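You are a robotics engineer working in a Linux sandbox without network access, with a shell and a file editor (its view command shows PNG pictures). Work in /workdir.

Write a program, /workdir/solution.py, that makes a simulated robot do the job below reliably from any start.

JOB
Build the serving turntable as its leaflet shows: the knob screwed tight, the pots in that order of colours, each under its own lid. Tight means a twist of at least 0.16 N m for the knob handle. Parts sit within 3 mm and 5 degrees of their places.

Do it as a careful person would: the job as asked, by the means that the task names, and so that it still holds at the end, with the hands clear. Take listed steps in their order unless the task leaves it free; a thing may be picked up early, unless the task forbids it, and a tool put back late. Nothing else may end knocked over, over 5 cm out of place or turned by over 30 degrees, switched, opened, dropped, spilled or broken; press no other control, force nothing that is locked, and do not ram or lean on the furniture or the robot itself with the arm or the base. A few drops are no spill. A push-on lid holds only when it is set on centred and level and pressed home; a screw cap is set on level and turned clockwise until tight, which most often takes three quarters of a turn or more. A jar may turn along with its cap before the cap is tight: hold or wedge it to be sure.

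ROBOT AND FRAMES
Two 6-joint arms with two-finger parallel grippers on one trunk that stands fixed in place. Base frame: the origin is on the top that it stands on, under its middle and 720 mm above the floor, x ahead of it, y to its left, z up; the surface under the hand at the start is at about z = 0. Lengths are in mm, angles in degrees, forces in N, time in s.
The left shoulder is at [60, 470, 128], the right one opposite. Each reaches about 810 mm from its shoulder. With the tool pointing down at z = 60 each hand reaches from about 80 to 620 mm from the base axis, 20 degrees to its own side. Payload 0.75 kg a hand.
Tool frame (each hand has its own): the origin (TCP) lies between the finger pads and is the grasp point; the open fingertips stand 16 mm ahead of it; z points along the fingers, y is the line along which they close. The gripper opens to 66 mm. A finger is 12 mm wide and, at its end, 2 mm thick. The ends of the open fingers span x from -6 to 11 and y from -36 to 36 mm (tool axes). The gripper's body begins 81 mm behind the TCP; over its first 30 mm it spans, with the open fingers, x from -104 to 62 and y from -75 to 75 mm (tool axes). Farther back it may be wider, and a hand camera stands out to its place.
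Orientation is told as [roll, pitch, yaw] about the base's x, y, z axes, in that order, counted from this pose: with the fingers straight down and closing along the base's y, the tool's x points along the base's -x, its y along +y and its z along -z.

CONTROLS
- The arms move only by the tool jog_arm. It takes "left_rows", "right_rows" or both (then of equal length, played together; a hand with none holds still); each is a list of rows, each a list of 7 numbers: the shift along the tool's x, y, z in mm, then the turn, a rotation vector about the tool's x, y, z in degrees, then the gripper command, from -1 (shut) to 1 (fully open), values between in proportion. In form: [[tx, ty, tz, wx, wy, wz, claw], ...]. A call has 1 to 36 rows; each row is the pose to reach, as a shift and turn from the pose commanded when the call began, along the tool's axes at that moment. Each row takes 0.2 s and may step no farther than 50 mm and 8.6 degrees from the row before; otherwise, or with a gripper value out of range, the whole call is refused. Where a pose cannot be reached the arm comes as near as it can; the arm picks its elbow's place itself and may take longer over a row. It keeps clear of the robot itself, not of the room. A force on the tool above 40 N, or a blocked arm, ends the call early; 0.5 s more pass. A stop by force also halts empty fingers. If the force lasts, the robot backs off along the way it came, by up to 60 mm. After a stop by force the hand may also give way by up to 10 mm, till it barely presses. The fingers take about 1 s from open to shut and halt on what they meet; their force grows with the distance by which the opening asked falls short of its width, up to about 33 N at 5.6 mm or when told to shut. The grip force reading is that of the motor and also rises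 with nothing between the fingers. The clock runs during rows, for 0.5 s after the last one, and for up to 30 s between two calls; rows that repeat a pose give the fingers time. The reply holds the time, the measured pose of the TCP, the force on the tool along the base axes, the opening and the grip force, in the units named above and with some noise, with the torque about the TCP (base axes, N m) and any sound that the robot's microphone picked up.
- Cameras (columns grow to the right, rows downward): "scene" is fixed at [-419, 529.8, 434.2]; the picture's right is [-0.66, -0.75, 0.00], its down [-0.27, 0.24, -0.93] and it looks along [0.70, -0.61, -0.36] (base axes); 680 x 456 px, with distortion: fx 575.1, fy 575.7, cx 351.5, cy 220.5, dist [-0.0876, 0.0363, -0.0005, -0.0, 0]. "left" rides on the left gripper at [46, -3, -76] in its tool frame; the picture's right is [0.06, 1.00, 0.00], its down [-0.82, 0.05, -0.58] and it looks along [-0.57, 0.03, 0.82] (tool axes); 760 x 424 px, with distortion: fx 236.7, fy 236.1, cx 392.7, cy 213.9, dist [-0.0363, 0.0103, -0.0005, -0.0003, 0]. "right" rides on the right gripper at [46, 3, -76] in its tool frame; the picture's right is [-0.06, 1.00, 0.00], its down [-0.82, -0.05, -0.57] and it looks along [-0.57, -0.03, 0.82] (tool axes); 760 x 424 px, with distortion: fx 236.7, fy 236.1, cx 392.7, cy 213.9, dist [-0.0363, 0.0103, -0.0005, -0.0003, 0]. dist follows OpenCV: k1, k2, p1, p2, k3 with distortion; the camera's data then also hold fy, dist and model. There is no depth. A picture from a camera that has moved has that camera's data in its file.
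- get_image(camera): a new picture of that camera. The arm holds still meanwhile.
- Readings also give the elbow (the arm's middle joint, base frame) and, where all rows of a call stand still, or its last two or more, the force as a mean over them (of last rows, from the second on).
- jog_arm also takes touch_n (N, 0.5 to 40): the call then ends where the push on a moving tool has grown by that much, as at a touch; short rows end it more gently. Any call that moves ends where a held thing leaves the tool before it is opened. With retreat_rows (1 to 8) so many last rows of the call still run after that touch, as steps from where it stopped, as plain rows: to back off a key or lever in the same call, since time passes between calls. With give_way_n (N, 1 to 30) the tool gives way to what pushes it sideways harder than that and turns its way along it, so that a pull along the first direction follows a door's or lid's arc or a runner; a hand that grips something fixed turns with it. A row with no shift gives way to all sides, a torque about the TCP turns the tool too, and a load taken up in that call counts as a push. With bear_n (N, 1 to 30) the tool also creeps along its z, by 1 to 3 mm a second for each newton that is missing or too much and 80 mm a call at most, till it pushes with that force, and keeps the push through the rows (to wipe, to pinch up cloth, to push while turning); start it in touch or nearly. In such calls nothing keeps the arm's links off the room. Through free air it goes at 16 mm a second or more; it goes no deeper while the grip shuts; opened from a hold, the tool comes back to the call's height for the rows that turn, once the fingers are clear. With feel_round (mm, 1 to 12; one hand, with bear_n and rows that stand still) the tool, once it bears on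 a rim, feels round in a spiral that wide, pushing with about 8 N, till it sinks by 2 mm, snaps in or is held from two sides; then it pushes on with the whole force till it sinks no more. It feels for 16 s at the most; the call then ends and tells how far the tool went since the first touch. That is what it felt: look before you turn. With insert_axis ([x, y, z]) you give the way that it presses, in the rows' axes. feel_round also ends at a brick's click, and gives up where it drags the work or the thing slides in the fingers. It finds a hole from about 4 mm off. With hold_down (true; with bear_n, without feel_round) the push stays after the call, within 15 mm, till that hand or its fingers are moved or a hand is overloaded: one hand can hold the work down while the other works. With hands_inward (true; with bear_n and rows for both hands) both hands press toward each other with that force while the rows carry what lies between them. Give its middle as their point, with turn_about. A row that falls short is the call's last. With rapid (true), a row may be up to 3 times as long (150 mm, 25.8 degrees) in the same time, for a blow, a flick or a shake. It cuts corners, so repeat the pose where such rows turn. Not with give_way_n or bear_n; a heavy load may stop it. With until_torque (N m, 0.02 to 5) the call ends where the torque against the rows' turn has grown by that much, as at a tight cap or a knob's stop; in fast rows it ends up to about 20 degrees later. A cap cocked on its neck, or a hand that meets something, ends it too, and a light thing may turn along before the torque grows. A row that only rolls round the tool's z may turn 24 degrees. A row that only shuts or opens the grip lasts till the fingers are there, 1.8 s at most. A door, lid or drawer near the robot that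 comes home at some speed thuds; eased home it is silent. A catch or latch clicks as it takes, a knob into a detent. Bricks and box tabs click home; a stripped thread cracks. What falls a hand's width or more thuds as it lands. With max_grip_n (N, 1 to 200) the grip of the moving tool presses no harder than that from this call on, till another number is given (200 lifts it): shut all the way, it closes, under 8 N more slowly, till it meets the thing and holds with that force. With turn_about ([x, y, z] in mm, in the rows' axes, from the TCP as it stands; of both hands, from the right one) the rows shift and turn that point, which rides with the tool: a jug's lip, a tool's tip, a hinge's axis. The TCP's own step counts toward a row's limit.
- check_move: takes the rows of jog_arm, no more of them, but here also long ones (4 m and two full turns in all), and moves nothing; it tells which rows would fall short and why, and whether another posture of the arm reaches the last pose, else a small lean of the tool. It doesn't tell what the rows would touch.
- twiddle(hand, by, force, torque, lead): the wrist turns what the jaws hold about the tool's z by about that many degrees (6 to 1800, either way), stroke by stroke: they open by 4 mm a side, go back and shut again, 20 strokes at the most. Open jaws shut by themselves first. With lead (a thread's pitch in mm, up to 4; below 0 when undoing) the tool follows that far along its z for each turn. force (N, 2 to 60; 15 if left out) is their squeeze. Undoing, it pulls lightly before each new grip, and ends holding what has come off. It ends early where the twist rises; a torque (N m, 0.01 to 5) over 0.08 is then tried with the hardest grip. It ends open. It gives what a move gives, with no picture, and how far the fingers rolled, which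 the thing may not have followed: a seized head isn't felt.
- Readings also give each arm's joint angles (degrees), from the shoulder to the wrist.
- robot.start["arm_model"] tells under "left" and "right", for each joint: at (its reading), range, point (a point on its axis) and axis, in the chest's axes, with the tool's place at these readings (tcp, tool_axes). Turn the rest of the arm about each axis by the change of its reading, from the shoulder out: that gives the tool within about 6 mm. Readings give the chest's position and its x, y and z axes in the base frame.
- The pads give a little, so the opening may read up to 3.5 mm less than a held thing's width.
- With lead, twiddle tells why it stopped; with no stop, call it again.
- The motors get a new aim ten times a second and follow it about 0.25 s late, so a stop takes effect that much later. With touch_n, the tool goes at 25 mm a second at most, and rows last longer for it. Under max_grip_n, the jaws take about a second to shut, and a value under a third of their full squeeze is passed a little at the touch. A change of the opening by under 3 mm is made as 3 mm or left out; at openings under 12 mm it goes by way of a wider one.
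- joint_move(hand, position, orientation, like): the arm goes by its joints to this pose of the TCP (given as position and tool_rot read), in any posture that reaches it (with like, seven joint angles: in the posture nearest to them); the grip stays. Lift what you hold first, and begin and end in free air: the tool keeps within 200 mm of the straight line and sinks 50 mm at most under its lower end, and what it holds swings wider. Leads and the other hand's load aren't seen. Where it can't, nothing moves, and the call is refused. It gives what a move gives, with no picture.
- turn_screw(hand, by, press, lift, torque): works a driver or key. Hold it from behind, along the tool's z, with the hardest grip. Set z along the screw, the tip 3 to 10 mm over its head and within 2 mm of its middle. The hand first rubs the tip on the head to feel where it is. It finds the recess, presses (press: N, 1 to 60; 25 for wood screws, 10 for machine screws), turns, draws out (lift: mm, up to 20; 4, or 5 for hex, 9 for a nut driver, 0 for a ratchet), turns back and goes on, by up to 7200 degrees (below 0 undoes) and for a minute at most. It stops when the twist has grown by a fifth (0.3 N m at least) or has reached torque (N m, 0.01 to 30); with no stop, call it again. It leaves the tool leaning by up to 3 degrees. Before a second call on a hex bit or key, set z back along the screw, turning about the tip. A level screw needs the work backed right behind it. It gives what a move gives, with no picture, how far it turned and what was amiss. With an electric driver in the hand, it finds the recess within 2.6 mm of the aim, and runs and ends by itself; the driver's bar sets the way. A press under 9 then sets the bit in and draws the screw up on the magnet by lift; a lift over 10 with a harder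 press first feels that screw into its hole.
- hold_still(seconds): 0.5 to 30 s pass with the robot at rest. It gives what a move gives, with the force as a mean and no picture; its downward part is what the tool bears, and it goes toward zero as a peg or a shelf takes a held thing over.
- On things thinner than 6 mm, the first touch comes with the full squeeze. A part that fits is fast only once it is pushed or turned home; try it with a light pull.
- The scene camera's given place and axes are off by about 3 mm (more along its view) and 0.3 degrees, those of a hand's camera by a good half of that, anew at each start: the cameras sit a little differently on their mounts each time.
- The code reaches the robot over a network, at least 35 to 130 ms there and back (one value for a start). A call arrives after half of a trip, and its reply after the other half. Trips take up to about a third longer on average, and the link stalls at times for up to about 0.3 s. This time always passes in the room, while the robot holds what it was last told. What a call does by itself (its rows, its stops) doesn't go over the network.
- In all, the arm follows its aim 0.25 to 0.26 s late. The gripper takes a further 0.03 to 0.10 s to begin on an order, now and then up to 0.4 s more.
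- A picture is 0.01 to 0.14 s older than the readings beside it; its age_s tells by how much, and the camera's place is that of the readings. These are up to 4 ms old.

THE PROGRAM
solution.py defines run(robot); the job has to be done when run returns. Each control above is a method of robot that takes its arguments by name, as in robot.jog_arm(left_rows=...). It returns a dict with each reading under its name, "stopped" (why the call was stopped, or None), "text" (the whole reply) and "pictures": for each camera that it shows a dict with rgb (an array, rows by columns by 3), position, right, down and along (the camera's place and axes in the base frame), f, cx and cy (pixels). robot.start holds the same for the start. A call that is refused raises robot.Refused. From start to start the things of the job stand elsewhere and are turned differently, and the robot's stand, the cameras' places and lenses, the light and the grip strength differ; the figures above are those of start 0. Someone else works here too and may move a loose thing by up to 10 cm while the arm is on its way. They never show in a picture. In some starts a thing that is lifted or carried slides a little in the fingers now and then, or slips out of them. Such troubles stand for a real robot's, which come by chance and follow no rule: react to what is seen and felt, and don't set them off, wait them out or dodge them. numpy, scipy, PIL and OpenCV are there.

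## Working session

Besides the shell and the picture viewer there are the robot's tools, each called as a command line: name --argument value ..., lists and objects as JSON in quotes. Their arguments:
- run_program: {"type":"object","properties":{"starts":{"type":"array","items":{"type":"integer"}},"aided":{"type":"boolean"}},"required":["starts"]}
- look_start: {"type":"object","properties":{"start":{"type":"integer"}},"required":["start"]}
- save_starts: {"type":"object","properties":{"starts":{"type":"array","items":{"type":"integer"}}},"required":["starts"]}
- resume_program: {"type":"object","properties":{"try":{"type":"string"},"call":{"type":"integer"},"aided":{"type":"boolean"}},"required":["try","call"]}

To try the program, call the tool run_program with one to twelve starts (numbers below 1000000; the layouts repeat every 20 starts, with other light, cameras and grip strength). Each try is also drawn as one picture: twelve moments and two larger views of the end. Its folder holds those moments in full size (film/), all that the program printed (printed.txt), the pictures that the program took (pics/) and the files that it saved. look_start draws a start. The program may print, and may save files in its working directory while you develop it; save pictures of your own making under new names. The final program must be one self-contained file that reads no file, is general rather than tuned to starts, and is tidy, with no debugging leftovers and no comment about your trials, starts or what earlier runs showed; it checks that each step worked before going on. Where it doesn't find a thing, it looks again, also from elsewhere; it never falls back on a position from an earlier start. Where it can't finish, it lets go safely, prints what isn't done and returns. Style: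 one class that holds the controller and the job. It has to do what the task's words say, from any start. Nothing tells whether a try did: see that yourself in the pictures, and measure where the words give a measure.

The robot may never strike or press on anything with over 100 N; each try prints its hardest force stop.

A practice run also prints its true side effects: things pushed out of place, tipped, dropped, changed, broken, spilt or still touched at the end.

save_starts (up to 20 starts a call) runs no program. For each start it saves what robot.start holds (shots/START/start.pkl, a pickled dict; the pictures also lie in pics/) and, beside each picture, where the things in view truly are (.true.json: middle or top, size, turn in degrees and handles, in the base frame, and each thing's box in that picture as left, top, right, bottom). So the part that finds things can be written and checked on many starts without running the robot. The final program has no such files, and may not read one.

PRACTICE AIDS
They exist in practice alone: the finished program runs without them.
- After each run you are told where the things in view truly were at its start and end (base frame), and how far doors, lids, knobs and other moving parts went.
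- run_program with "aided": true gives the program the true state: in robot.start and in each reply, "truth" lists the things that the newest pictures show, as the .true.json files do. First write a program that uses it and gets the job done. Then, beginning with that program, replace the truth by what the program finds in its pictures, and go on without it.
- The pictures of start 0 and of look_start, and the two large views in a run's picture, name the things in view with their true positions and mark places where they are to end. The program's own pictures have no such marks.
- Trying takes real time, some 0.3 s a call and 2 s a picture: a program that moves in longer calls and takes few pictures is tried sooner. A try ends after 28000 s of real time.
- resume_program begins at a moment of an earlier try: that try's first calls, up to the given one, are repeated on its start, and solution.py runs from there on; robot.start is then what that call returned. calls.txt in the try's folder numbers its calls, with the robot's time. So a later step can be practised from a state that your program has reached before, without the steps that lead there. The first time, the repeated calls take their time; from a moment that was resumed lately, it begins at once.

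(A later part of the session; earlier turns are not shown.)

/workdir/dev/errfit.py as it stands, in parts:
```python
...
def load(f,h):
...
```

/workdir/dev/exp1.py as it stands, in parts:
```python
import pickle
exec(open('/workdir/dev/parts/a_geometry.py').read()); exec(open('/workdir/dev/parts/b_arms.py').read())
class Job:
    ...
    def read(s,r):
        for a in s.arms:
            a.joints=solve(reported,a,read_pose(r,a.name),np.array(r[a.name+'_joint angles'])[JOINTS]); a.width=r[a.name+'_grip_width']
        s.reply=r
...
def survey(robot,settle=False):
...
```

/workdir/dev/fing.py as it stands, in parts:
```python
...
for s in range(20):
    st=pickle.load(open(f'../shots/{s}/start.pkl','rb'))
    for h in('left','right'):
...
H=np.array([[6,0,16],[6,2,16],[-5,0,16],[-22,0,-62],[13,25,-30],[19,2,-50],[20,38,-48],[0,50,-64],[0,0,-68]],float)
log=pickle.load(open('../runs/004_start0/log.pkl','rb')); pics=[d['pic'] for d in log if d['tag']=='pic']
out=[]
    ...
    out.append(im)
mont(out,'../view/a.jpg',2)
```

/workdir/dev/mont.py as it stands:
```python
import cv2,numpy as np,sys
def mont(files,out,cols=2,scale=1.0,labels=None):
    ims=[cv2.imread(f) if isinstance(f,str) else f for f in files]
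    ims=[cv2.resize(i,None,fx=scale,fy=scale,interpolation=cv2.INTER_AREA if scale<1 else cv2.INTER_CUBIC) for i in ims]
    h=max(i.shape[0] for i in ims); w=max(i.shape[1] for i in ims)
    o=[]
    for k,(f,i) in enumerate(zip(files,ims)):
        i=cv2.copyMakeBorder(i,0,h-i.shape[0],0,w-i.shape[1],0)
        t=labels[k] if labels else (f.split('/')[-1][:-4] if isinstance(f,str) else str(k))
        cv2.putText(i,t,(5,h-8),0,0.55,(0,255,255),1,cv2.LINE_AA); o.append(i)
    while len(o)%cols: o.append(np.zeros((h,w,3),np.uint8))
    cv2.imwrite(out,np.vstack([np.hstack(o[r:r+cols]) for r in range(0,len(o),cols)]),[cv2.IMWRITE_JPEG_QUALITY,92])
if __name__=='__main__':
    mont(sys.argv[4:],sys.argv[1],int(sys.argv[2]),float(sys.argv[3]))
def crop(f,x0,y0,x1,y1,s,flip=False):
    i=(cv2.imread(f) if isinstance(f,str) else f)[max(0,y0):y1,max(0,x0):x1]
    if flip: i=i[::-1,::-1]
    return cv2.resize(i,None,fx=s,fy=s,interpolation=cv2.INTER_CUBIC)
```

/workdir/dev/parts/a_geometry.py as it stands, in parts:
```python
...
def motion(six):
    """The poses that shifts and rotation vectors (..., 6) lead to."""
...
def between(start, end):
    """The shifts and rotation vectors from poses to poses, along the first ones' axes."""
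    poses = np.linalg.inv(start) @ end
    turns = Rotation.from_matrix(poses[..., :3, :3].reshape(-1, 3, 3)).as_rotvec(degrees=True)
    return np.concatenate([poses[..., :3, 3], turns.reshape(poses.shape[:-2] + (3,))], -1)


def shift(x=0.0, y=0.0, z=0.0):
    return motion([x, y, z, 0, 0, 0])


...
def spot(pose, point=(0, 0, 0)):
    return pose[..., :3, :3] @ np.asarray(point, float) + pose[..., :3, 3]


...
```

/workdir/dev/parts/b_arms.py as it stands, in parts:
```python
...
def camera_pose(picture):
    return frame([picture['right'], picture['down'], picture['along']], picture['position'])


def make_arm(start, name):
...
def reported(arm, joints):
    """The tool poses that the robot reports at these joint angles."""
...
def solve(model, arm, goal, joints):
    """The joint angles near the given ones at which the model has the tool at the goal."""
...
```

run_program --starts '[106,119]' --aided true

```text
start 106: the program ran to its end; ended at 251 s after 184 calls; force stops 0; side effects: none; picture: runs/007_start106/film.png
truly, at the start (base frame, mm): turntable base middle [331.0, -21.0, 50.0], turned -93.0 degrees; steel ball middle [123.0, 312.0, 21.0], turned -103.0 degrees; steel ball middle [112.0, 261.0, 21.0], turned -103.0 degrees; steel ball middle [100.0, 210.0, 21.0], turned -103.0 degrees; steel ball middle [89.0, 160.0, 21.0], turned -103.0 degrees; steel ball middle [77.0, 109.0, 21.0], turned -103.0 degrees; platter middle [345.0, 291.0, 22.0], turned -101.0 degrees; relish pot middle [415.0, -185.0, 21.0], turned -95.0 degrees; pot lid middle [95.0, -317.0, 16.0], turned -106.0 degrees; relish pot middle [493.0, -172.0, 21.0], turned -88.0 degrees; pot lid middle [118.0, -140.0, 16.0], turned -77.0 degrees;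 relish pot middle [297.0, -178.0, 21.0], turned -99.0 degrees; pot lid middle [225.0, -376.0, 16.0], turned -81.0 degrees; relish pot middle [527.0, -271.0, 21.0], turned -98.0 degrees; pot lid middle [209.0, -284.0, 16.0], turned -107.0 degrees; relish pot middle [427.0, -274.0, 21.0], turned -110.0 degrees
truly, at the end (base frame, mm): turntable base middle [331.0, -21.0, 50.0], turned -93.0 degrees; steel ball middle [135.0, 362.0, 21.0], turned -103.0 degrees; steel ball middle [123.0, 312.0, 21.0], turned -103.0 degrees; steel ball middle [112.0, 261.0, 21.0], turned -103.0 degrees; steel ball middle [100.0, 210.0, 21.0], turned -103.0 degrees; steel ball middle [89.0, 160.0, 21.0], turned -103.0 degrees; steel ball middle [77.0, 109.0, 21.0], turned -103.0 degrees; platter middle [345.0, 291.0, 22.0], turned -101.0 degrees; relish pot middle [415.0, -185.0, 21.0], turned -95.0 degrees; pot lid middle [95.0, -317.0, 16.0], turned -106.0 degrees; relish pot middle [493.0, -172.0, 21.0], turned -88.0 degrees; pot lid middle [118.0, -140.0, 16.0], turned -77.0 degrees; relish pot middle [297.0, -178.0, 21.0], turned -99.0 degrees; pot lid middle [225.0, -376.0, 16.0], turned -81.0 degrees; relish pot middle [527.0, -271.0, 21.0], turned -98.0 degrees; pot lid middle [209.0, -284.0, 16.0], turned -107.0 degrees
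sync None : 0.0 | right_joint angles: [49.4, 1.8, 0.0, 80.7, 0.0, 98.1, 49.3] | right_elbow: [104.9, -418.0, 426.2] | chest position: [-0.1, 0.1, 128.0] | chest axes: [[1.0, 0.0, 0.0], [0.0, 1.0, 0.0], [0.0, 0.0, 1.0]]
sync None : 0.1 | right_joint angles: [49.4, 1.9, 0.0, 80.7, 0.1, 98.1, 49.3] | right_elbow: [104.9, -417.1, 425.9] | chest position: [-0.1, 0.1, 128.0] | chest axes: [[1.0, 0.0, 0.0], [0.0, 1.0, 0.0], [0.0, 0.0, 1.0]]

start 119: the program ran to its end; ended at 263 s after 195 calls; force stops 0; side effects: none; picture: runs/007_start119/film.png
truly, at the start (base frame, mm): turntable base middle [367.0, 16.0, 50.0], turned -97.0 degrees; steel ball middle [197.0, 242.0, 21.0], turned -106.0 degrees; steel ball middle [183.0, 192.0, 21.0], turned -106.0 degrees; steel ball middle [169.0, 142.0, 21.0], turned -106.0 degrees; steel ball middle [155.0, 92.0, 21.0], turned -106.0 degrees; steel ball middle [141.0, 42.0, 21.0], turned -106.0 degrees; platter middle [370.0, 259.0, 22.0], turned -90.0 degrees; relish pot middle [418.0, -165.0, 21.0], turned -88.0 degrees; pot lid middle [172.0, -358.0, 16.0], turned -122.0 degrees; relish pot middle [490.0, -170.0, 21.0], turned -90.0 degrees; pot lid middle [232.0, -155.0, 16.0], turned -72.0 degrees; relish pot middle [342.0, -148.0, 21.0], turned -89.0 degrees; pot lid middle [265.0, -350.0, 16.0], turned -110.0 degrees; relish pot middle [533.0, -270.0, 21.0], turned -71.0 degrees; pot lid middle [118.0, -145.0, 16.0], turned -120.0 degrees; relish pot middle [396.0, -281.0, 21.0], turned -114.0 degrees
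truly, at the end (base frame, mm): turntable base middle [367.0, 16.0, 50.0], turned -97.0 degrees; steel ball middle [211.0, 292.0, 21.0], turned -106.0 degrees; steel ball middle [197.0, 242.0, 21.0], turned -106.0 degrees; steel ball middle [183.0, 192.0, 21.0], turned -106.0 degrees; steel ball middle [169.0, 142.0, 21.0], turned -106.0 degrees; steel ball middle [155.0, 92.0, 21.0], turned -106.0 degrees; steel ball middle [141.0, 42.0, 21.0], turned -106.0 degrees; platter middle [370.0, 259.0, 22.0], turned -90.0 degrees; relish pot middle [418.0, -165.0, 21.0], turned -88.0 degrees; pot lid middle [172.0, -358.0, 16.0], turned -122.0 degrees; relish pot middle [490.0, -170.0, 21.0], turned -90.0 degrees; pot lid middle [232.0, -155.0, 16.0], turned -72.0 degrees; relish pot middle [342.0, -148.0, 21.0], turned -89.0 degrees; pot lid middle [265.0, -350.0, 16.0], turned -110.0 degrees; relish pot middle [533.0, -270.0, 21.0], turned -71.0 degrees; pot lid middle [118.0, -145.0, 16.0], turned -120.0 degrees
sync None  0.1 | right_joint angles: [49.2, 1.0, 0.0, 74.1, -0.1, 105.7, 49.1] | right_elbow: [102.0, -421.1, 427.2] | chest position: [0.1, 0.0, 128.1] | chest axes: [[1.0, 0.0, 0.0], [0.0, 1.0, 0.0], [0.0, 0.0, 1.0]]
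sync None  0.1 | right_joint angles: [49.2, 1.2, 0.0, 74.1, -0.1, 105.7, 49.1] | right_elbow: [103.2, -420.0, 426.9] | chest position: [0.1, 0.0, 128.1] | chest axes: [[1.0, 0.0, 0.0], [0.0, 1.0, 0.0], [0.0, 0.0, 1.0]]
```

```bash
cd /workdir && cat > dev/an1.py <<'E'
import sys; sys.path.insert(0,'/workdir/dev')
from exp1 import *
np.set_printoptions(precision=2,suppress=True,linewidth=200,sign=' ',floatmode='fixed')
for f in sys.argv[1:]:
    D=pickle.load(open(f+'/log.pkl','rb')); log=D['log']
    for h in('left','right'):
        L=[d for d in log if d['h']==h]; print(f,h,'lag',L[-1]['lag'][0],L[-1]['lag'][1])
        for tag in('go','down','s0','s1','s2','s3','s4','s5','line','j2'):
            E=np.array([d['e'] for d in L if d['tag']==tag])
            if len(E): print('  ',tag.ljust(5),len(E),'xy',np.sort(np.hypot(E[:,0],E[:,1]))[-14:].round(1).tolist(),'z rms',E[:,2].std().round(1))
E
python3 dev/an1.py runs/007_start106 runs/007_start119
```

```text
runs/007_start106 left lag [-0.08 -2.07 -0.91 -0.01 -0.39 -0.08] [ 0.06  0.06  0.24  0.05  0.36  0.12]
   go    23 xy [0.7, 0.7, 0.7, 0.8, 0.9, 1.0, 1.1, 1.2, 1.2, 1.2, 1.3, 1.3, 1.4, 1.4] z rms 5.2
   down  12 xy [0.2, 0.3, 0.4, 0.4, 0.5, 0.6, 0.7, 0.7, 0.8, 1.0, 1.3, 1.6] z rms 2.6
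   s0    10 xy [0.2, 0.2, 0.2, 0.2, 0.2, 0.5, 0.5, 0.7, 1.2, 2.7] z rms 1.3
   s1    5 xy [0.5, 0.6, 0.7, 0.8, 1.2] z rms 1.3
   s2    5 xy [0.1, 0.4, 0.6, 1.2, 1.4] z rms 1.5
   s3    4 xy [0.1, 0.3, 0.5, 0.7] z rms 2.1
   s4    2 xy [0.7, 1.0] z rms 1.2
   s5    2 xy [0.5, 0.6] z rms 0.6
   line  6 xy [0.1, 0.2, 0.4, 0.4, 0.5, 0.5] z rms 1.1
   j2    6 xy [0.1, 0.2, 0.3, 0.4, 0.5, 0.8] z rms 2.4
runs/007_start106 right lag [-0.16 -2.45 -0.85  0.13 -0.17 -0.13] [ 0.04 -0.23  0.03  0.11  0.28 -0.03]
   go    25 xy [0.7, 0.8, 0.8, 0.8, 0.8, 0.8, 1.1, 1.3, 1.3, 1.3, 1.4, 1.4, 1.4, 2.2] z rms 3.4
   down  12 xy [0.3, 0.3, 0.5, 0.5, 0.6, 0.6, 0.7, 1.0, 1.1, 1.3, 1.4, 1.4] z rms 1.2
   s0    10 xy [0.3, 0.4, 0.4, 0.4, 0.4, 0.5, 0.6, 0.6, 0.7, 0.9] z rms 1.4
   s1    9 xy [0.0, 0.3, 0.6, 0.6, 0.7, 0.8, 0.8, 0.9, 1.6] z rms 1.0
   s2    7 xy [0.2, 0.2, 0.5, 0.6, 0.8, 0.8, 0.8] z rms 0.9
   s3    5 xy [0.1, 0.2, 0.5, 0.5, 0.7] z rms 0.3
   s4    3 xy [0.1, 0.5, 0.7] z rms 0.0
   s5    2 xy [0.1, 0.4] z rms 0.1
   line  6 xy [0.1, 0.2, 0.4, 0.8, 0.9, 1.1] z rms 1.1
   j2    6 xy [0.2, 0.3, 0.7, 0.7, 0.9, 1.6] z rms 0.7
runs/007_start119 left lag [-0.24 -2.24 -0.75 -0.08 -0.31 -0.04] [ 0.13  0.06  0.05 -0.06  0.14 -0.12]
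   go    23 xy [0.7, 0.8, 0.9, 1.0, 1.1, 1.2, 1.2, 1.3, 1.4, 1.5, 1.7, 1.8, 1.9, 2.1] z rms 5.4
   down  12 xy [0.2, 0.3, 0.3, 0.4, 0.6, 0.6, 0.7, 0.8, 0.8, 1.0, 1.3, 1.3] z rms 2.2
   s0    9 xy [0.3, 0.4, 0.4, 0.5, 0.6, 0.7, 0.7, 0.9, 1.4] z rms 3.0
   s1    8 xy [0.1, 0.3, 0.3, 0.3, 0.4, 0.6, 0.6, 0.7] z rms 1.5
   s2    4 xy [0.0, 0.7, 0.9, 0.9] z rms 2.1
   s3    3 xy [0.4, 0.5, 0.6] z rms 0.7
   s4    3 xy [0.4, 0.5, 0.6] z rms 1.2
   s5    3 xy [0.1, 0.5, 0.6] z rms 0.1
   line  6 xy [0.1, 0.2, 0.3, 0.4, 0.7, 0.9] z rms 0.9
   j2    6 xy [0.2, 0.4, 0.5, 0.8, 0.8, 1.3] z rms 1.3
runs/007_start119 right lag [-0.13 -2.41 -0.93 -0.06 -0.25 -0.20] [ 0.09 -0.35  0.16  0.02  0.28  0.13]
   go    25 xy [0.7, 0.8, 0.8, 0.9, 0.9, 0.9, 1.2, 1.2, 1.4, 1.5, 1.5, 1.8, 2.1, 2.4] z rms 3.4
   down  12 xy [0.3, 0.4, 0.4, 0.5, 0.5, 0.6, 0.8, 0.8, 1.0, 1.1, 1.1, 1.7] z rms 1.0
   s0    11 xy [0.2, 0.3, 0.4, 0.6, 0.7, 0.8, 0.8, 0.9, 1.1, 1.6, 1.8] z rms 1.0
   s1    9 xy [0.1, 0.4, 0.4, 0.4, 0.5, 0.6, 0.8, 0.8, 1.4] z rms 0.9
   s2    8 xy [0.2, 0.2, 0.4, 0.4, 0.4, 0.8, 0.9, 1.1] z rms 0.6
   s3    6 xy [0.4, 0.4, 0.4, 0.5, 0.7, 1.3] z rms 0.4
   s4    6 xy [0.1, 0.4, 0.6, 0.6, 0.8, 1.2] z rms 0.7
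   s5    5 xy [0.2, 0.4, 0.4, 0.6, 0.6] z rms 0.9
   line  6 xy [0.1, 0.3, 0.4, 0.5, 0.9, 1.3] z rms 0.6
   j2    6 xy [0.2, 0.3, 0.3, 0.4, 0.5, 1.0] z rms 2.3
```

```bash
cd /workdir && cat > dev/an2.py <<'E'
import sys; sys.path.insert(0,'/workdir/dev')
from exp1 import *
np.set_printoptions(precision=2,suppress=True,linewidth=200,sign=' ',floatmode='fixed')
for f in sys.argv[1:]:
    D=pickle.load(open(f+'/log.pkl','rb')); log=D['log']
    for h in('left','right'):
        a=make_arm(D['start'],h); L=[d for d in log if d['h']==h and d['tag'] in('go','down')]
        q=np.array([d['q'] for d in L]); lag=np.array([d['qc']-d['q'] for d in L]); s=np.array([d['sense'] for d in L])*2-1; mv=np.abs(np.array([d['qt']-d['q0'] for d in L]))>.5
        W=spot(reported(a,q),(0,0,-170)); lev=np.hypot(*(W-a.shoulder)[:,:2].T); fore=lev-306*np.sin(np.radians(q[:,1]))
        out=[]
        for j in range(6):
            k=mv[:,j]
            x={1:lev/500,2:fore/300}.get(j,np.ones(len(q)))
            if k.sum()<5: continue
            A=np.c_[x,x*s[:,j]][k]; c=np.linalg.lstsq(A,lag[k,j],rcond=None)[0]; o=f'j{j+1} {c} sd {(lag[k,j]-A@c).std():.2f}'
            if j==1:
                A=np.c_[x,x*s[:,j],np.ones(len(q)),s[:,j]][k]; c=np.linalg.lstsq(A,lag[k,j],rcond=None)[0]; o+=f' full {c} sd {(lag[k,j]-A@c).std():.2f}'
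            out.append(o)
        print(h,' | '.join(out))
        M=[(np.linalg.inv(reported(a,p['q']))@camera_pose(p['pic']))[:3,3] for p in D['pics'] if p['h']==h]; print('   mount',a.mount[:3,3],np.median(M,0),np.std(M,0))
E
python3 dev/an2.py runs/007_start106 runs/007_start119
python3 - <<'E'
import sys; sys.path.insert(0,'/workdir/dev')
from mont import *; import pickle
D=pickle.load(open('/workdir/runs/007_start119/log.pkl','rb'))
mont([p['pic']['rgb'][...,::-1].copy() for p in D['pics']],'/workdir/view/a.jpg',4,.6)
E
```

```text
left j1 [-0.01  0.14] sd 0.12 | j2 [-1.40  1.35] sd 0.11 full [-1.45  1.15  0.04  0.17] sd 0.10 | j3 [-0.35  0.54] sd 0.25 | j5 [ 0.00  0.38] sd 0.22 | j6 [-0.09  0.22] sd 0.20
   mount [ 46.95  -2.19 -75.42] [ 46.97  -2.08 -75.46] [ 0.13  0.19  0.07]
right j1 [-0.02  0.10] sd 0.07 | j2 [-1.50  1.27] sd 0.15 full [-1.52  1.11  0.02  0.13] sd 0.15 | j3 [-0.33  0.42] sd 0.22 | j4 [ 0.00  0.01] sd 0.09 | j5 [-0.03  0.24] sd 0.19 | j6 [ 0.00  0.17] sd 0.16
   mount [ 46.33   3.24 -76.11] [ 46.09   3.30 -76.30] [ 0.19  0.21  0.12]
left j1 [-0.02  0.21] sd 0.07 | j2 [-1.44  1.33] sd 0.19 full [-1.71  0.93  0.23  0.34] sd 0.15 | j3 [-0.28  0.43] sd 0.25 | j5 [-0.10  0.28] sd 0.25 | j6 [-0.01  0.15] sd 0.11
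   mount [ 47.16  -2.11 -75.32] [ 47.08  -2.01 -75.41] [ 0.12  0.13  0.17]
right j1 [ 0.01  0.12] sd 0.11 | j2 [-1.50  1.11] sd 0.12 full [-1.76  1.04  0.22  0.08] sd 0.11 | j3 [-0.29  0.45] sd 0.19 | j4 [-0.02  0.05] sd 0.13 | j5 [-0.06  0.29] sd 0.19 | j6 [ 0.06  0.13] sd 0.19
   mount [ 46.07   3.10 -76.44] [ 46.09   3.27 -76.32] [ 0.12  0.14  0.17]
```

View /workdir/view/a.jpg

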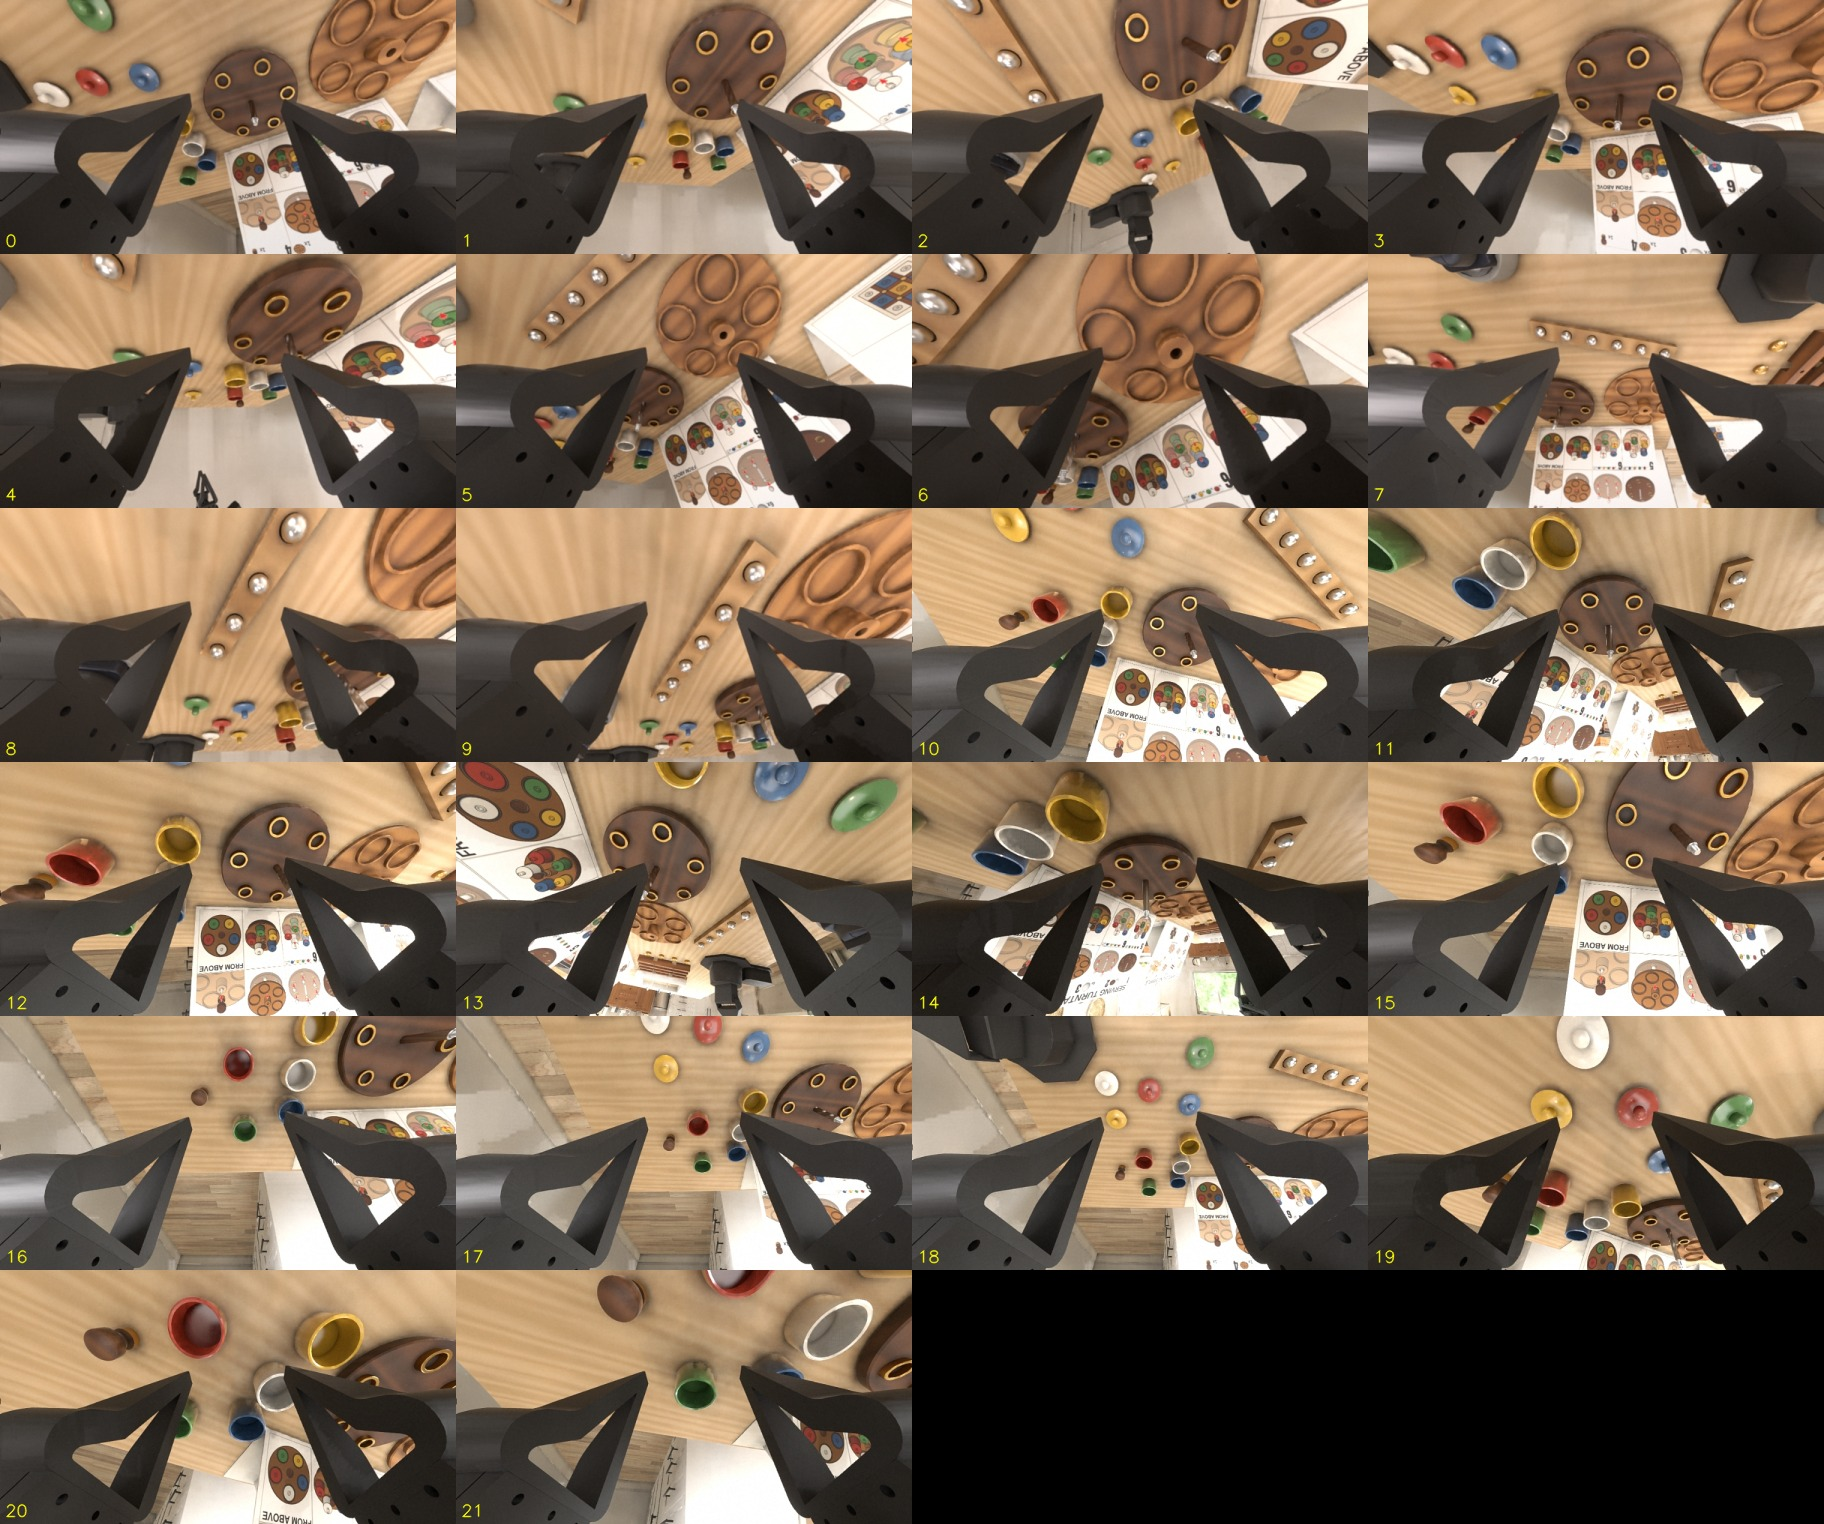

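```bash
cd /workdir && sed -i "s/        print('sync'.*//" dev/exp1.py && cat > solution.py <<'E'
import sys; sys.path.insert(0,'/workdir/dev')
import exp1
def run(robot): exp1.survey(robot,False)
E
```

```text
(no output)
```

run_program --starts '[203,205,208,209,215,217]' --aided true

```text
start 203: the program ran to its end; ended at 68 s after 48 calls; force stops 0; side effects: none; picture: runs/008_start203/film.png
truly, at the start (base frame, mm): turntable base middle [351.0, -13.0, 50.0], turned -93.0 degrees; steel ball middle [189.0, 362.0, 21.0], turned -93.0 degrees; steel ball middle [186.0, 310.0, 21.0], turned -93.0 degrees; steel ball middle [184.0, 258.0, 21.0], turned -93.0 degrees; steel ball middle [181.0, 206.0, 21.0], turned -93.0 degrees; steel ball middle [178.0, 154.0, 21.0], turned -93.0 degrees; steel ball middle [176.0, 102.0, 21.0], turned -93.0 degrees; platter middle [352.0, 272.0, 22.0], turned -82.0 degrees; relish pot middle [411.0, -179.0, 21.0], turned -99.0 degrees; relish pot middle [500.0, -179.0, 21.0], turned -95.0 degrees; pot lid middle [190.0, -109.0, 16.0], turned -85.0 degrees; relish pot middle [326.0, -176.0, 21.0], turned -94.0 degrees; pot lid middle [238.0, -375.0, 16.0], turned -105.0 degrees; relish pot middle [590.0, -197.0, 21.0], turned -115.0 degrees; pot lid middle [231.0, -272.0, 16.0], turned -85.0 degrees; relish pot middle [435.0, -261.0, 21.0], turned -80.0 degrees
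truly, at the end (base frame, mm): turntable base middle [351.0, -13.0, 50.0], turned -93.0 degrees; steel ball middle [189.0, 362.0, 21.0], turned -93.0 degrees; steel ball middle [186.0, 310.0, 21.0], turned -93.0 degrees; steel ball middle [184.0, 258.0, 21.0], turned -93.0 degrees; steel ball middle [181.0, 206.0, 21.0], turned -93.0 degrees; steel ball middle [178.0, 154.0, 21.0], turned -93.0 degrees; steel ball middle [176.0, 102.0, 21.0], turned -93.0 degrees; platter middle [352.0, 272.0, 22.0], turned -82.0 degrees; relish pot middle [411.0, -179.0, 21.0], turned -99.0 degrees; pot lid middle [111.0, -326.0, 16.0], turned -105.0 degrees; relish pot middle [500.0, -179.0, 21.0], turned -95.0 degrees; pot lid middle [190.0, -109.0, 16.0], turned -85.0 degrees; relish pot middle [326.0, -176.0, 21.0], turned -94.0 degrees; pot lid middle [238.0, -375.0, 16.0], turned -105.0 degrees; relish pot middle [590.0, -197.0, 21.0], turned -115.0 degrees; pot lid middle [231.0, -272.0, 16.0], turned -85.0 degrees

start 205: the program ran to its end; ended at 68 s after 48 calls; force stops 0; side effects: none; picture: runs/008_start205/film.png
truly, at the start (base frame, mm): turntable base middle [322.0, 10.0, 50.0], turned -94.0 degrees; steel ball middle [108.0, 308.0, 21.0], turned -87.0 degrees; steel ball middle [111.0, 256.0, 21.0], turned -87.0 degrees; steel ball middle [114.0, 204.0, 21.0], turned -87.0 degrees; steel ball middle [117.0, 152.0, 21.0], turned -87.0 degrees; steel ball middle [120.0, 100.0, 21.0], turned -87.0 degrees; steel ball middle [123.0, 48.0, 21.0], turned -87.0 degrees; platter middle [279.0, 255.0, 22.0], turned -91.0 degrees; relish pot middle [387.0, -148.0, 21.0], turned -93.0 degrees; pot lid middle [186.0, -351.0, 16.0],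 turned -69.0 degrees; relish pot middle [467.0, -186.0, 21.0], turned -94.0 degrees; pot lid middle [124.0, -151.0, 16.0], turned -55.0 degrees; relish pot middle [306.0, -179.0, 21.0], turned -74.0 degrees; pot lid middle [402.0, -382.0, 16.0], turned -105.0 degrees; relish pot middle [604.0, -213.0, 21.0], turned -55.0 degrees; pot lid middle [126.0, -246.0, 16.0], turned -97.0 degrees
truly, at the end (base frame, mm): turntable base middle [322.0, 10.0, 50.0], turned -94.0 degrees; steel ball middle [108.0, 308.0, 21.0], turned -87.0 degrees; steel ball middle [111.0, 256.0, 21.0], turned -87.0 degrees; steel ball middle [114.0, 204.0, 21.0], turned -87.0 degrees; steel ball middle [117.0, 152.0, 21.0], turned -87.0 degrees; steel ball middle [120.0, 100.0, 21.0], turned -87.0 degrees; steel ball middle [123.0, 48.0, 21.0], turned -87.0 degrees; platter middle [279.0, 255.0, 22.0], turned -91.0 degrees; relish pot middle [387.0, -148.0, 21.0], turned -93.0 degrees; pot lid middle [186.0, -351.0, 16.0], turned -69.0 degrees; relish pot middle [467.0, -186.0, 21.0], turned -94.0 degrees; pot lid middle [124.0, -151.0, 16.0], turned -55.0 degrees; relish pot middle [306.0, -179.0, 21.0], turned -74.0 degrees; pot lid middle [402.0, -382.0, 16.0], turned -105.0 degrees; relish pot middle [604.0, -213.0, 21.0], turned -55.0 degrees; pot lid middle [126.0, -246.0, 16.0], turned -97.0 degrees

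start 208: the program ran to its end; ended at 67 s after 48 calls; force stops 0; side effects: none; picture: runs/008_start208/film.png
truly, at the start (base frame, mm): turntable base middle [305.0, -5.0, 50.0], turned -77.0 degrees; steel ball middle [188.0, 286.0, 21.0], turned -92.0 degrees; steel ball middle [186.0, 234.0, 21.0], turned -92.0 degrees; steel ball middle [184.0, 182.0, 21.0], turned -92.0 degrees; platter middle [357.0, 284.0, 22.0], turned -92.0 degrees; relish pot middle [412.0, -176.0, 21.0], turned -88.0 degrees; pot lid middle [93.0, -288.0, 16.0], turned -110.0 degrees; relish pot middle [523.0, -180.0, 21.0], turned -84.0 degrees; pot lid middle [241.0, -186.0, 16.0], turned -87.0 degrees; relish pot middle [325.0, -181.0, 21.0], turned -85.0 degrees; pot lid middle [284.0, -372.0, 16.0], turned -91.0 degrees; relish pot middle [605.0, -177.0, 21.0], turned -103.0 degrees; pot lid middle [222.0, -280.0, 16.0], turned -66.0 degrees; relish pot middle [436.0, -256.0, 21.0], turned -96.0 degrees; pot lid middle [323.0, -262.0, 16.0], turned -107.0 degrees; knob handle middle [432.0, -384.0, 27.0], turned -58.0 degrees
truly, at the end (base frame, mm): turntable base middle [305.0, -5.0, 50.0], turned -77.0 degrees; steel ball middle [190.0, 338.0, 21.0], turned -92.0 degrees; steel ball middle [188.0, 286.0, 21.0], turned -92.0 degrees; steel ball middle [186.0, 234.0, 21.0], turned -92.0 degrees; steel ball middle [184.0, 182.0, 21.0], turned -92.0 degrees; platter middle [357.0, 284.0, 22.0], turned -92.0 degrees; relish pot middle [412.0, -176.0, 21.0], turned -88.0 degrees; pot lid middle [93.0, -288.0, 16.0], turned -110.0 degrees; relish pot middle [523.0, -180.0, 21.0], turned -84.0 degrees; pot lid middle [241.0, -186.0, 16.0], turned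 -87.0 degrees; relish pot middle [325.0, -181.0, 21.0], turned -85.0 degrees; pot lid middle [284.0, -372.0, 16.0], turned -91.0 degrees; relish pot middle [605.0, -177.0, 21.0], turned -103.0 degrees; pot lid middle [222.0, -280.0, 16.0], turned -66.0 degrees; relish pot middle [436.0, -256.0, 21.0], turned -96.0 degrees; pot lid middle [323.0, -262.0, 16.0], turned -107.0 degrees

start 209: the program ran to its end; ended at 65 s after 48 calls; force stops 0; side effects: none; picture: runs/008_start209/film.png
truly, at the start (base frame, mm): turntable base middle [275.0, -95.0, 50.0], turned -86.0 degrees; steel ball middle [158.0, 340.0, 21.0], turned -82.0 degrees; steel ball middle [165.0, 289.0, 21.0], turned -82.0 degrees; steel ball middle [171.0, 237.0, 21.0], turned -82.0 degrees; steel ball middle [178.0, 186.0, 21.0], turned -82.0 degrees; steel ball middle [185.0, 134.0, 21.0], turned -82.0 degrees; steel ball middle [192.0, 83.0, 21.0], turned -82.0 degrees; platter middle [350.0, 177.0, 22.0], turned -87.0 degrees; relish pot middle [407.0, -253.0, 21.0], turned -90.0 degrees; pot lid middle [196.0, -445.0, 16.0], turned -101.0 degrees; relish pot middle [436.0, -154.0, 21.0], turned -78.0 degrees; relish pot middle [323.0, -274.0, 21.0], turned -92.0 degrees; pot lid middle [291.0, -442.0, 16.0], turned -58.0 degrees; relish pot middle [489.0, -342.0, 21.0], turned -84.0 degrees; pot lid middle [161.0, -356.0, 16.0], turned -93.0 degrees; relish pot middle [409.0, -335.0, 21.0], turned -80.0 degrees
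truly, at the end (base frame, mm): turntable base middle [275.0, -95.0, 50.0], turned -86.0 degrees; steel ball middle [158.0, 340.0, 21.0], turned -82.0 degrees; steel ball middle [165.0, 289.0, 21.0], turned -82.0 degrees; steel ball middle [171.0, 237.0, 21.0], turned -82.0 degrees; steel ball middle [178.0, 186.0, 21.0], turned -82.0 degrees; steel ball middle [185.0, 134.0, 21.0], turned -82.0 degrees; steel ball middle [192.0, 83.0, 21.0], turned -82.0 degrees; platter middle [350.0, 177.0, 22.0], turned -87.0 degrees; relish pot middle [407.0, -253.0, 21.0], turned -90.0 degrees; pot lid middle [196.0, -445.0, 16.0], turned -101.0 degrees; relish pot middle [436.0, -154.0, 21.0], turned -78.0 degrees; pot lid middle [162.0, -263.0, 16.0], turned -67.0 degrees; relish pot middle [323.0, -274.0, 21.0], turned -92.0 degrees; pot lid middle [291.0, -442.0, 16.0], turned -58.0 degrees; relish pot middle [489.0, -342.0, 21.0], turned -84.0 degrees; pot lid middle [161.0, -356.0, 16.0], turned -93.0 degrees

start 215: the program ran to its end; ended at 65 s after 48 calls; force stops 0; side effects: none; picture: runs/008_start215/film.png
truly, at the start (base frame, mm): turntable base middle [322.0, 6.0, 50.0], turned -95.0 degrees; steel ball middle [22.0, 326.0, 21.0], turned -62.0 degrees; steel ball middle [46.0, 280.0, 21.0], turned -62.0 degrees; steel ball middle [71.0, 235.0, 21.0], turned -62.0 degrees; steel ball middle [96.0, 189.0, 21.0], turned -62.0 degrees; steel ball middle [120.0, 143.0, 21.0], turned -62.0 degrees; steel ball middle [145.0, 97.0, 21.0], turned -62.0 degrees; platter middle [338.0, 277.0, 22.0], turned -78.0 degrees; relish pot middle [397.0, -153.0, 21.0], turned -87.0 degrees; pot lid middle [198.0, -389.0, 16.0], turned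 -92.0 degrees; relish pot middle [488.0, -187.0, 21.0], turned -94.0 degrees; pot lid middle [133.0, -150.0, 16.0], turned -95.0 degrees; relish pot middle [295.0, -182.0, 21.0], turned -94.0 degrees; pot lid middle [297.0, -378.0, 16.0], turned -126.0 degrees; relish pot middle [499.0, -291.0, 21.0], turned -64.0 degrees; pot lid middle [168.0, -246.0, 16.0], turned -89.0 degrees
truly, at the end (base frame, mm): turntable base middle [322.0, 6.0, 50.0], turned -95.0 degrees; steel ball middle [22.0, 326.0, 21.0], turned -62.0 degrees; steel ball middle [46.0, 280.0, 21.0], turned -62.0 degrees; steel ball middle [71.0, 235.0, 21.0], turned -62.0 degrees; steel ball middle [96.0, 189.0, 21.0], turned -62.0 degrees; steel ball middle [120.0, 143.0, 21.0], turned -62.0 degrees; steel ball middle [145.0, 97.0, 21.0], turned -62.0 degrees; platter middle [338.0, 277.0, 22.0], turned -78.0 degrees; relish pot middle [397.0, -153.0, 21.0], turned -87.0 degrees; pot lid middle [198.0, -389.0, 16.0], turned -92.0 degrees; relish pot middle [488.0, -187.0, 21.0], turned -94.0 degrees; pot lid middle [133.0, -150.0, 16.0], turned -95.0 degrees; relish pot middle [295.0, -182.0, 21.0], turned -94.0 degrees; pot lid middle [297.0, -378.0, 16.0], turned -126.0 degrees; relish pot middle [499.0, -291.0, 21.0], turned -64.0 degrees; pot lid middle [168.0, -246.0, 16.0], turned -89.0 degrees

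start 217: the program ran to its end; ended at 65 s after 48 calls; force stops 0; side effects: none; picture: runs/008_start217/film.png
truly, at the start (base frame, mm): turntable base middle [285.0, -87.0, 50.0], turned -92.0 degrees; steel ball middle [166.0, 318.0, 21.0], turned -81.0 degrees; steel ball middle [175.0, 267.0, 21.0], turned -81.0 degrees; steel ball middle [183.0, 216.0, 21.0], turned -81.0 degrees; steel ball middle [191.0, 164.0, 21.0], turned -81.0 degrees; steel ball middle [200.0, 113.0, 21.0], turned -81.0 degrees; steel ball middle [208.0, 62.0, 21.0], turned -81.0 degrees; platter middle [366.0, 191.0, 22.0], turned -89.0 degrees; relish pot middle [400.0, -254.0, 21.0], turned -58.0 degrees; pot lid middle [214.0, -485.0, 16.0], turned -82.0 degrees; relish pot middle [487.0, -285.0, 21.0], turned -92.0 degrees; pot lid middle [170.0, -265.0, 16.0], turned -109.0 degrees; relish pot middle [313.0, -264.0, 21.0], turned -95.0 degrees; pot lid middle [342.0, -495.0, 16.0], turned -92.0 degrees; relish pot middle [568.0, -350.0, 21.0], turned -90.0 degrees; pot lid middle [217.0, -358.0, 16.0], turned -107.0 degrees
truly, at the end (base frame, mm): turntable base middle [285.0, -87.0, 50.0], turned -92.0 degrees; steel ball middle [166.0, 318.0, 21.0], turned -81.0 degrees; steel ball middle [175.0, 267.0, 21.0], turned -81.0 degrees; steel ball middle [183.0, 216.0, 21.0], turned -81.0 degrees; steel ball middle [191.0, 164.0, 21.0], turned -81.0 degrees; steel ball middle [200.0, 113.0, 21.0], turned -81.0 degrees; steel ball middle [208.0, 62.0, 21.0], turned -81.0 degrees; platter middle [366.0, 191.0, 22.0], turned -89.0 degrees; relish pot middle [400.0, -254.0, 21.0], turned -58.0 degrees; pot lid middle [214.0, -485.0, 16.0], turned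 -82.0 degrees; relish pot middle [487.0, -285.0, 21.0], turned -92.0 degrees; pot lid middle [170.0, -265.0, 16.0], turned -109.0 degrees; relish pot middle [313.0, -264.0, 21.0], turned -95.0 degrees; pot lid middle [342.0, -495.0, 16.0], turned -92.0 degrees; relish pot middle [568.0, -350.0, 21.0], turned -90.0 degrees; pot lid middle [217.0, -358.0, 16.0], turned -107.0 degrees
```

```bash
cd /workdir/dev && cat > parts/c_pictures.py <<'E'
# ---------------------------------------------------------------- pictures

# One finger in the tool's frame, y counted outward from its pad: its sharp edges near the tip, and a hull.
FINGER_EDGES = np.array([[(6, 2, 16), (9, 13, -14)], [(6, 0, 16), (-4.5, 0, 16)], [(-4.5, 0, 16), (-11, 0, -14)]])
FINGER_HULL = np.array([(7.5, -1, 17), (7.5, 3, 17), (-6, -1, 17), (-24, -1, -62), (0, -1, -66), (17, 24, -30),
                        (22, 90, -36), (0, 60, -66)])


def make_view(picture, pose):
    tone = cv2.GaussianBlur(np.log(picture['rgb'].astype(np.float32) + 25), (0, 0), 0.7)
    return Record(pose=pose, tone=tone, rgb=picture['rgb'], lens=np.asarray(picture['dist']), maps={},
                  focal=np.array([picture['f'], picture['fy']]), centre=np.array([picture['cx'], picture['cy']]))


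def project(view, points):
    local = (points - view.pose[:3, 3]) @ view.pose[:3, :3]
    flat = local[..., :2] / np.maximum(local[..., 2:], 1.0)
    square = np.minimum((flat * flat).sum(-1, keepdims=True), 6.0)
    flat = flat * (1 + square * (view.lens[0] + square * view.lens[1]) + 2 * flat @ view.lens[[3, 2], None])
    return np.clip((flat + square * view.lens[[3, 2]]) * view.focal + view.centre, -5000, 5000)


def sample(image, pixels, blend=True, outside=0.0):
    flat = pixels.reshape(-1, 2).astype(np.float32)
    padded = np.resize(flat, (len(flat) // 256 + 1, 256, 2))
    values = cv2.remap(image, padded, None, cv2.INTER_LINEAR if blend else cv2.INTER_NEAREST,
                       borderValue=(outside,) * 4)
    return values.reshape((-1,) + image.shape[2:])[:len(flat)].reshape(pixels.shape[:-1] + image.shape[2:])


def paint(image, view, points, value):
    """Fills the picture's hull of the points."""
    ahead = (points - view.pose[:3, 3]) @ view.pose[:3, 2] > 3
    if ahead.sum() > 2:
        cv2.fillConvexPoly(image, cv2.convexHull(project(view, points[ahead]).round().astype(np.int32)), value)


def normals_at(view, points, along, outward):
    """Where contour points lie in the picture, and the contour's outward normals there."""
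    pixels = project(view, points)
    normals = (project(view, points + 0.2 * along) - pixels)[..., ::-1] * (1, -1)
    side = np.sign((normals * (project(view, points + 0.2 * outward) - pixels)).sum(-1, keepdims=True))
    return pixels, normals * side / (np.linalg.norm(normals, axis=-1, keepdims=True) + 1e-9)


def find_edges(view, pixels, normals, brighter, window):
    """The nearest strong edge along each normal; brighter is +1 or -1 where the inside is known to be so."""
    steps = np.arange(-window - 1, window + 1.01, 0.5)
    tones = sample(view.tone, pixels[:, None] + steps[:, None] * normals[:, None])
    slopes = tones[:, 2:] - tones[:, :-2]
    strength = np.where(brighter[:, None] * slopes.sum(2) > 0, 0, np.linalg.norm(slopes, axis=2))
    before, here, after = strength[:, :-2], strength[:, 1:-1], strength[:, 2:]
    merit = ((here >= before) & (here > after)) * np.sqrt(here) * np.exp(-1.4 * (steps[2:-2] / window) ** 2)
    best = np.arange(len(pixels)), merit.argmax(1)
    bend = np.minimum(before[best] - 2 * here[best] + after[best], -1e-6)
    offsets = steps[2:-2][best[1]] + np.clip(0.25 * (before[best] - after[best]) / bend, -0.5, 0.5)
    return pixels + offsets[:, None] * normals, (merit[best] > 0) & (here[best] > 0.055)


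def segments(ends, count):
    """Points along straight edges, and the edges' directions there."""
    ends = np.asarray(ends, float)
    way = ends[:, 1:] - ends[:, :1]
    points = ends[:, :1] + np.linspace(0.12, 0.88, count)[:, None] * way
    return points.reshape(-1, 3), np.repeat(way[:, 0] / np.linalg.norm(way, axis=2), count, 0)


def locate_camera(picture, mount, width):
    """The camera's mount, corrected by where the picture shows the fingertips."""
    points, along = segments(FINGER_EDGES + (0, width / 2, 0), 10)
    outward = np.repeat([(1, 0, 0), (0, -1, 0), (0, -1, 0)], 10, 0)
    points, along, outward = (np.vstack([part, part * (1, -1, 1)]) for part in (points, along, outward))
    view, offset = make_view(picture, mount), np.zeros(3)
    for window in (12, 9, 6, 4, 3, 2):
        pixels, normals = normals_at(view, points - offset, along, outward)
        edges, found = find_edges(view, pixels, normals, -np.ones(len(points)), window)
        slopes = np.stack([((project(view, points - offset - 0.1 * axis) - pixels) * normals).sum(1) / 0.1
                           for axis in np.eye(3)], 1)
        misses = ((edges - pixels) * normals).sum(1)
        change = np.zeros(3)
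        for _ in range(8):
            weighted = slopes.T * found / (1 + ((misses - slopes @ change) * 4 / window) ** 2)
            change = np.linalg.solve(weighted @ slopes + 0.1 * np.eye(3), weighted @ misses - 0.1 * offset)
        offset += change
    return offset, np.mean(found & (np.abs(misses) < 0.8))


E
cat > fing2.py <<'E'
import pickle,glob
from scipy.optimize import least_squares
from mont import *
for p in('a_geometry','b_arms','c_pictures'): exec(open(f'/workdir/dev/parts/{p}.py').read())
np.set_printoptions(precision=2,suppress=True,linewidth=200)
S=[pickle.load(open(f'../shots/{s}/start.pkl','rb')) for s in range(20)]+[pickle.load(open(f,'rb'))['start'] for f in glob.glob('../runs/00[78]*/log.pkl')]
V=[(s['pictures'][h],make_arm(s,h).mount,s[h+'_grip_width']) for s in S for h in('left','right')]
for h in(0,1):
    m=V[h][1]@motion(np.mean([between(V[h][1],v[1]) for v in V[h::2]],0)); V[h::2]=[(v[0],m,66.) for v in V[h::2]]
FINGER_EDGES=FINGER_EDGES.astype(float)
free=[(0,0,0),(0,1,1),(1,0,2),(1,1,2),(2,0,0),(2,1,0)]
for it in range(5):
    R=[locate_camera(*v) for v in V]; O=np.array([r[0] for r in R]); print(it,'sup',np.percentile([r[1] for r in R],[0,10,50]),'mean',O[0::2].mean(0),O[1::2].mean(0),'sd',O.std(0))
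    def geo(E):
        p,a=segments(E+(0,33,0),10); o=np.repeat([(1,0,0),(0,-1,0),(0,-1,0)],10,0); return [np.vstack([x,x*(1,-1,1)]) for x in(p,a,o)]
    M=[]
    for v,o in zip(V,O):
        w=make_view(v[0],v[1]); p,a,ou=geo(FINGER_EDGES); u,n=normals_at(w,p-o,a,ou); e,f=find_edges(w,u,n,-np.ones(60),6 if it<2 else 3); M.append((w,e,n,f))
    free=[(0,0,1),(0,1,1),(1,0,1),(1,1,1),(2,0,0),(2,1,0)]
    def mk(x):
        E=FINGER_EDGES.copy()
        for k,d in zip(free,x): E[k]+=d
        return E
    def f(x):
        p=geo(mk(x[:6]))[0]; o=O+x[6:].reshape(-1,3)
        return np.concatenate([(((project(w,p-oo)-e)*n).sum(1))[k] for (w,e,n,k),oo in zip(M,o)]+[o.ravel()*.1,o.mean(0)*30])
    r=least_squares(f,np.zeros(6+O.size),loss='cauchy',f_scale=1,max_nfev=6); FINGER_EDGES=mk(r.x[:6]); print(FINGER_EDGES.reshape(-1,6).round(2).tolist(),np.median(np.abs(r.fun)))
out=[]
for i in(0,1,10,37):
    v=V[i]; o,_=locate_camera(*v); w=make_view(v[0],shift(*o)@v[1]); im=crop(w.rgb[...,::-1].copy(),200,120,560,300,3)
    for u in project(w,geo(FINGER_EDGES)[0]): cv2.circle(im,tuple(((u+.5-(200,120))*3).astype(int).tolist()),1,(0,0,255),-1)
    out.append(im)
log=pickle.load(open('../runs/004_start0/log.pkl','rb')); pics=[d['pic'] for d in log if d['tag']=='pic']
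for i,gw in((8,33),(3,0)):
    w=make_view(pics[i],shift(*locate_camera(*V[0])[0])@V[0][1]); m=np.zeros((424,760),np.uint8)
    for sg in(1,-1): paint(m,w,(FINGER_HULL+(0,gw,0))*(1,sg,1),1)
    im=w.rgb[...,::-1].copy(); im[...,0]=np.where(m,150,im[...,0]); out.append(cv2.resize(im,(1080,540)))
mont(out,'../view/a.jpg',2,.7)
for f in sorted(glob.glob('../runs/00[78]*/log.pkl'))[:4]:
    D=pickle.load(open(f,'rb'))
    for h in('left','right'):
        O=np.array([np.r_[locate_camera(p['pic'],make_arm(D['start'],h).mount,66.)] for p in D['pics'] if p['h']==h]); print(np.median(O,0),O.std(0))
E
python3 fing2.py
```

```text
0 sup [0.43 0.47 0.58] mean [-3.34 -0.4  -0.45] [-2.34 -0.65  0.3 ] sd [1.18 0.88 1.37]
[[6.0, -0.23, 16.0, 9.0, 8.62, -14.0], [6.0, 0.02, 16.0, -4.5, 0.2, 16.0], [-4.25, 0.0, 16.0, -9.63, 0.0, -14.0]] 0.45675866791068076
1 sup [0.57 0.69 0.82] mean [-3.89 -0.49 -0.35] [-2.76 -0.68  0.17] sd [1.24 0.85 1.5 ]
[[6.0, 0.14, 16.0, 9.0, 8.26, -14.0], [6.0, -0.71, 16.0, -4.5, -0.74, 16.0], [-4.96, 0.0, 16.0, -10.13, 0.0, -14.0]] 0.1732527662875011
2 sup [0.35 0.78 0.86] mean [-4.11 -0.32  1.37] [-3.21 -0.74  2.32] sd [1.29 0.91 1.5 ]
[[6.0, -0.58, 16.0, 9.0, 8.13, -14.0], [6.0, -1.28, 16.0, -4.5, -1.28, 16.0], [-5.69, 0.0, 16.0, -10.87, 0.0, -14.0]] 0.15162267900175452
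3 sup [0.25 0.78 0.87] mean [-4.33 -0.31  3.06] [-3.74 -0.77  3.81] sd [1.57 0.9  1.59]
[[6.0, -0.72, 16.0, 9.0, 8.01, -14.0], [6.0, -1.3, 16.0, -4.5, -1.27, 16.0], [-5.77, 0.0, 16.0, -10.95, 0.0, -14.0]] 0.15561586179707837
4 sup [0.3  0.78 0.87] mean [-4.47 -0.21  3.07] [-3.81 -0.77  3.83] sd [1.37 0.96 1.51]
[[6.0, -0.95, 16.0, 9.0, 7.75, -14.0], [6.0, -1.28, 16.0, -4.5, -1.26, 16.0], [-5.87, 0.0, 16.0, -11.05, 0.0, -14.0]] 0.15626021787320052
[-5.85  0.3   3.78  0.93] [0.02 0.03 0.05 0.04]
[-4.3  -0.84  4.24  0.81] [0.2  0.02 1.26 0.09]
[-4.31 -1.43  1.02  0.95] [0.01 0.02 0.1  0.08]
[-2.72 -1.57  5.16  0.94] [0.02 0.01 0.06 0.09]
[-5.11  0.11  2.58  0.98] [0.02 0.04 0.05 0.05]
[-2.17 -0.82  2.9   0.9 ] [0.24 0.03 1.32 0.12]
[-3.31  0.81  1.79  0.49] [2.17 1.61 4.73 0.24]
[-4.89  0.63  4.53  0.86] [0.02 0.02 0.05 0.06]
```

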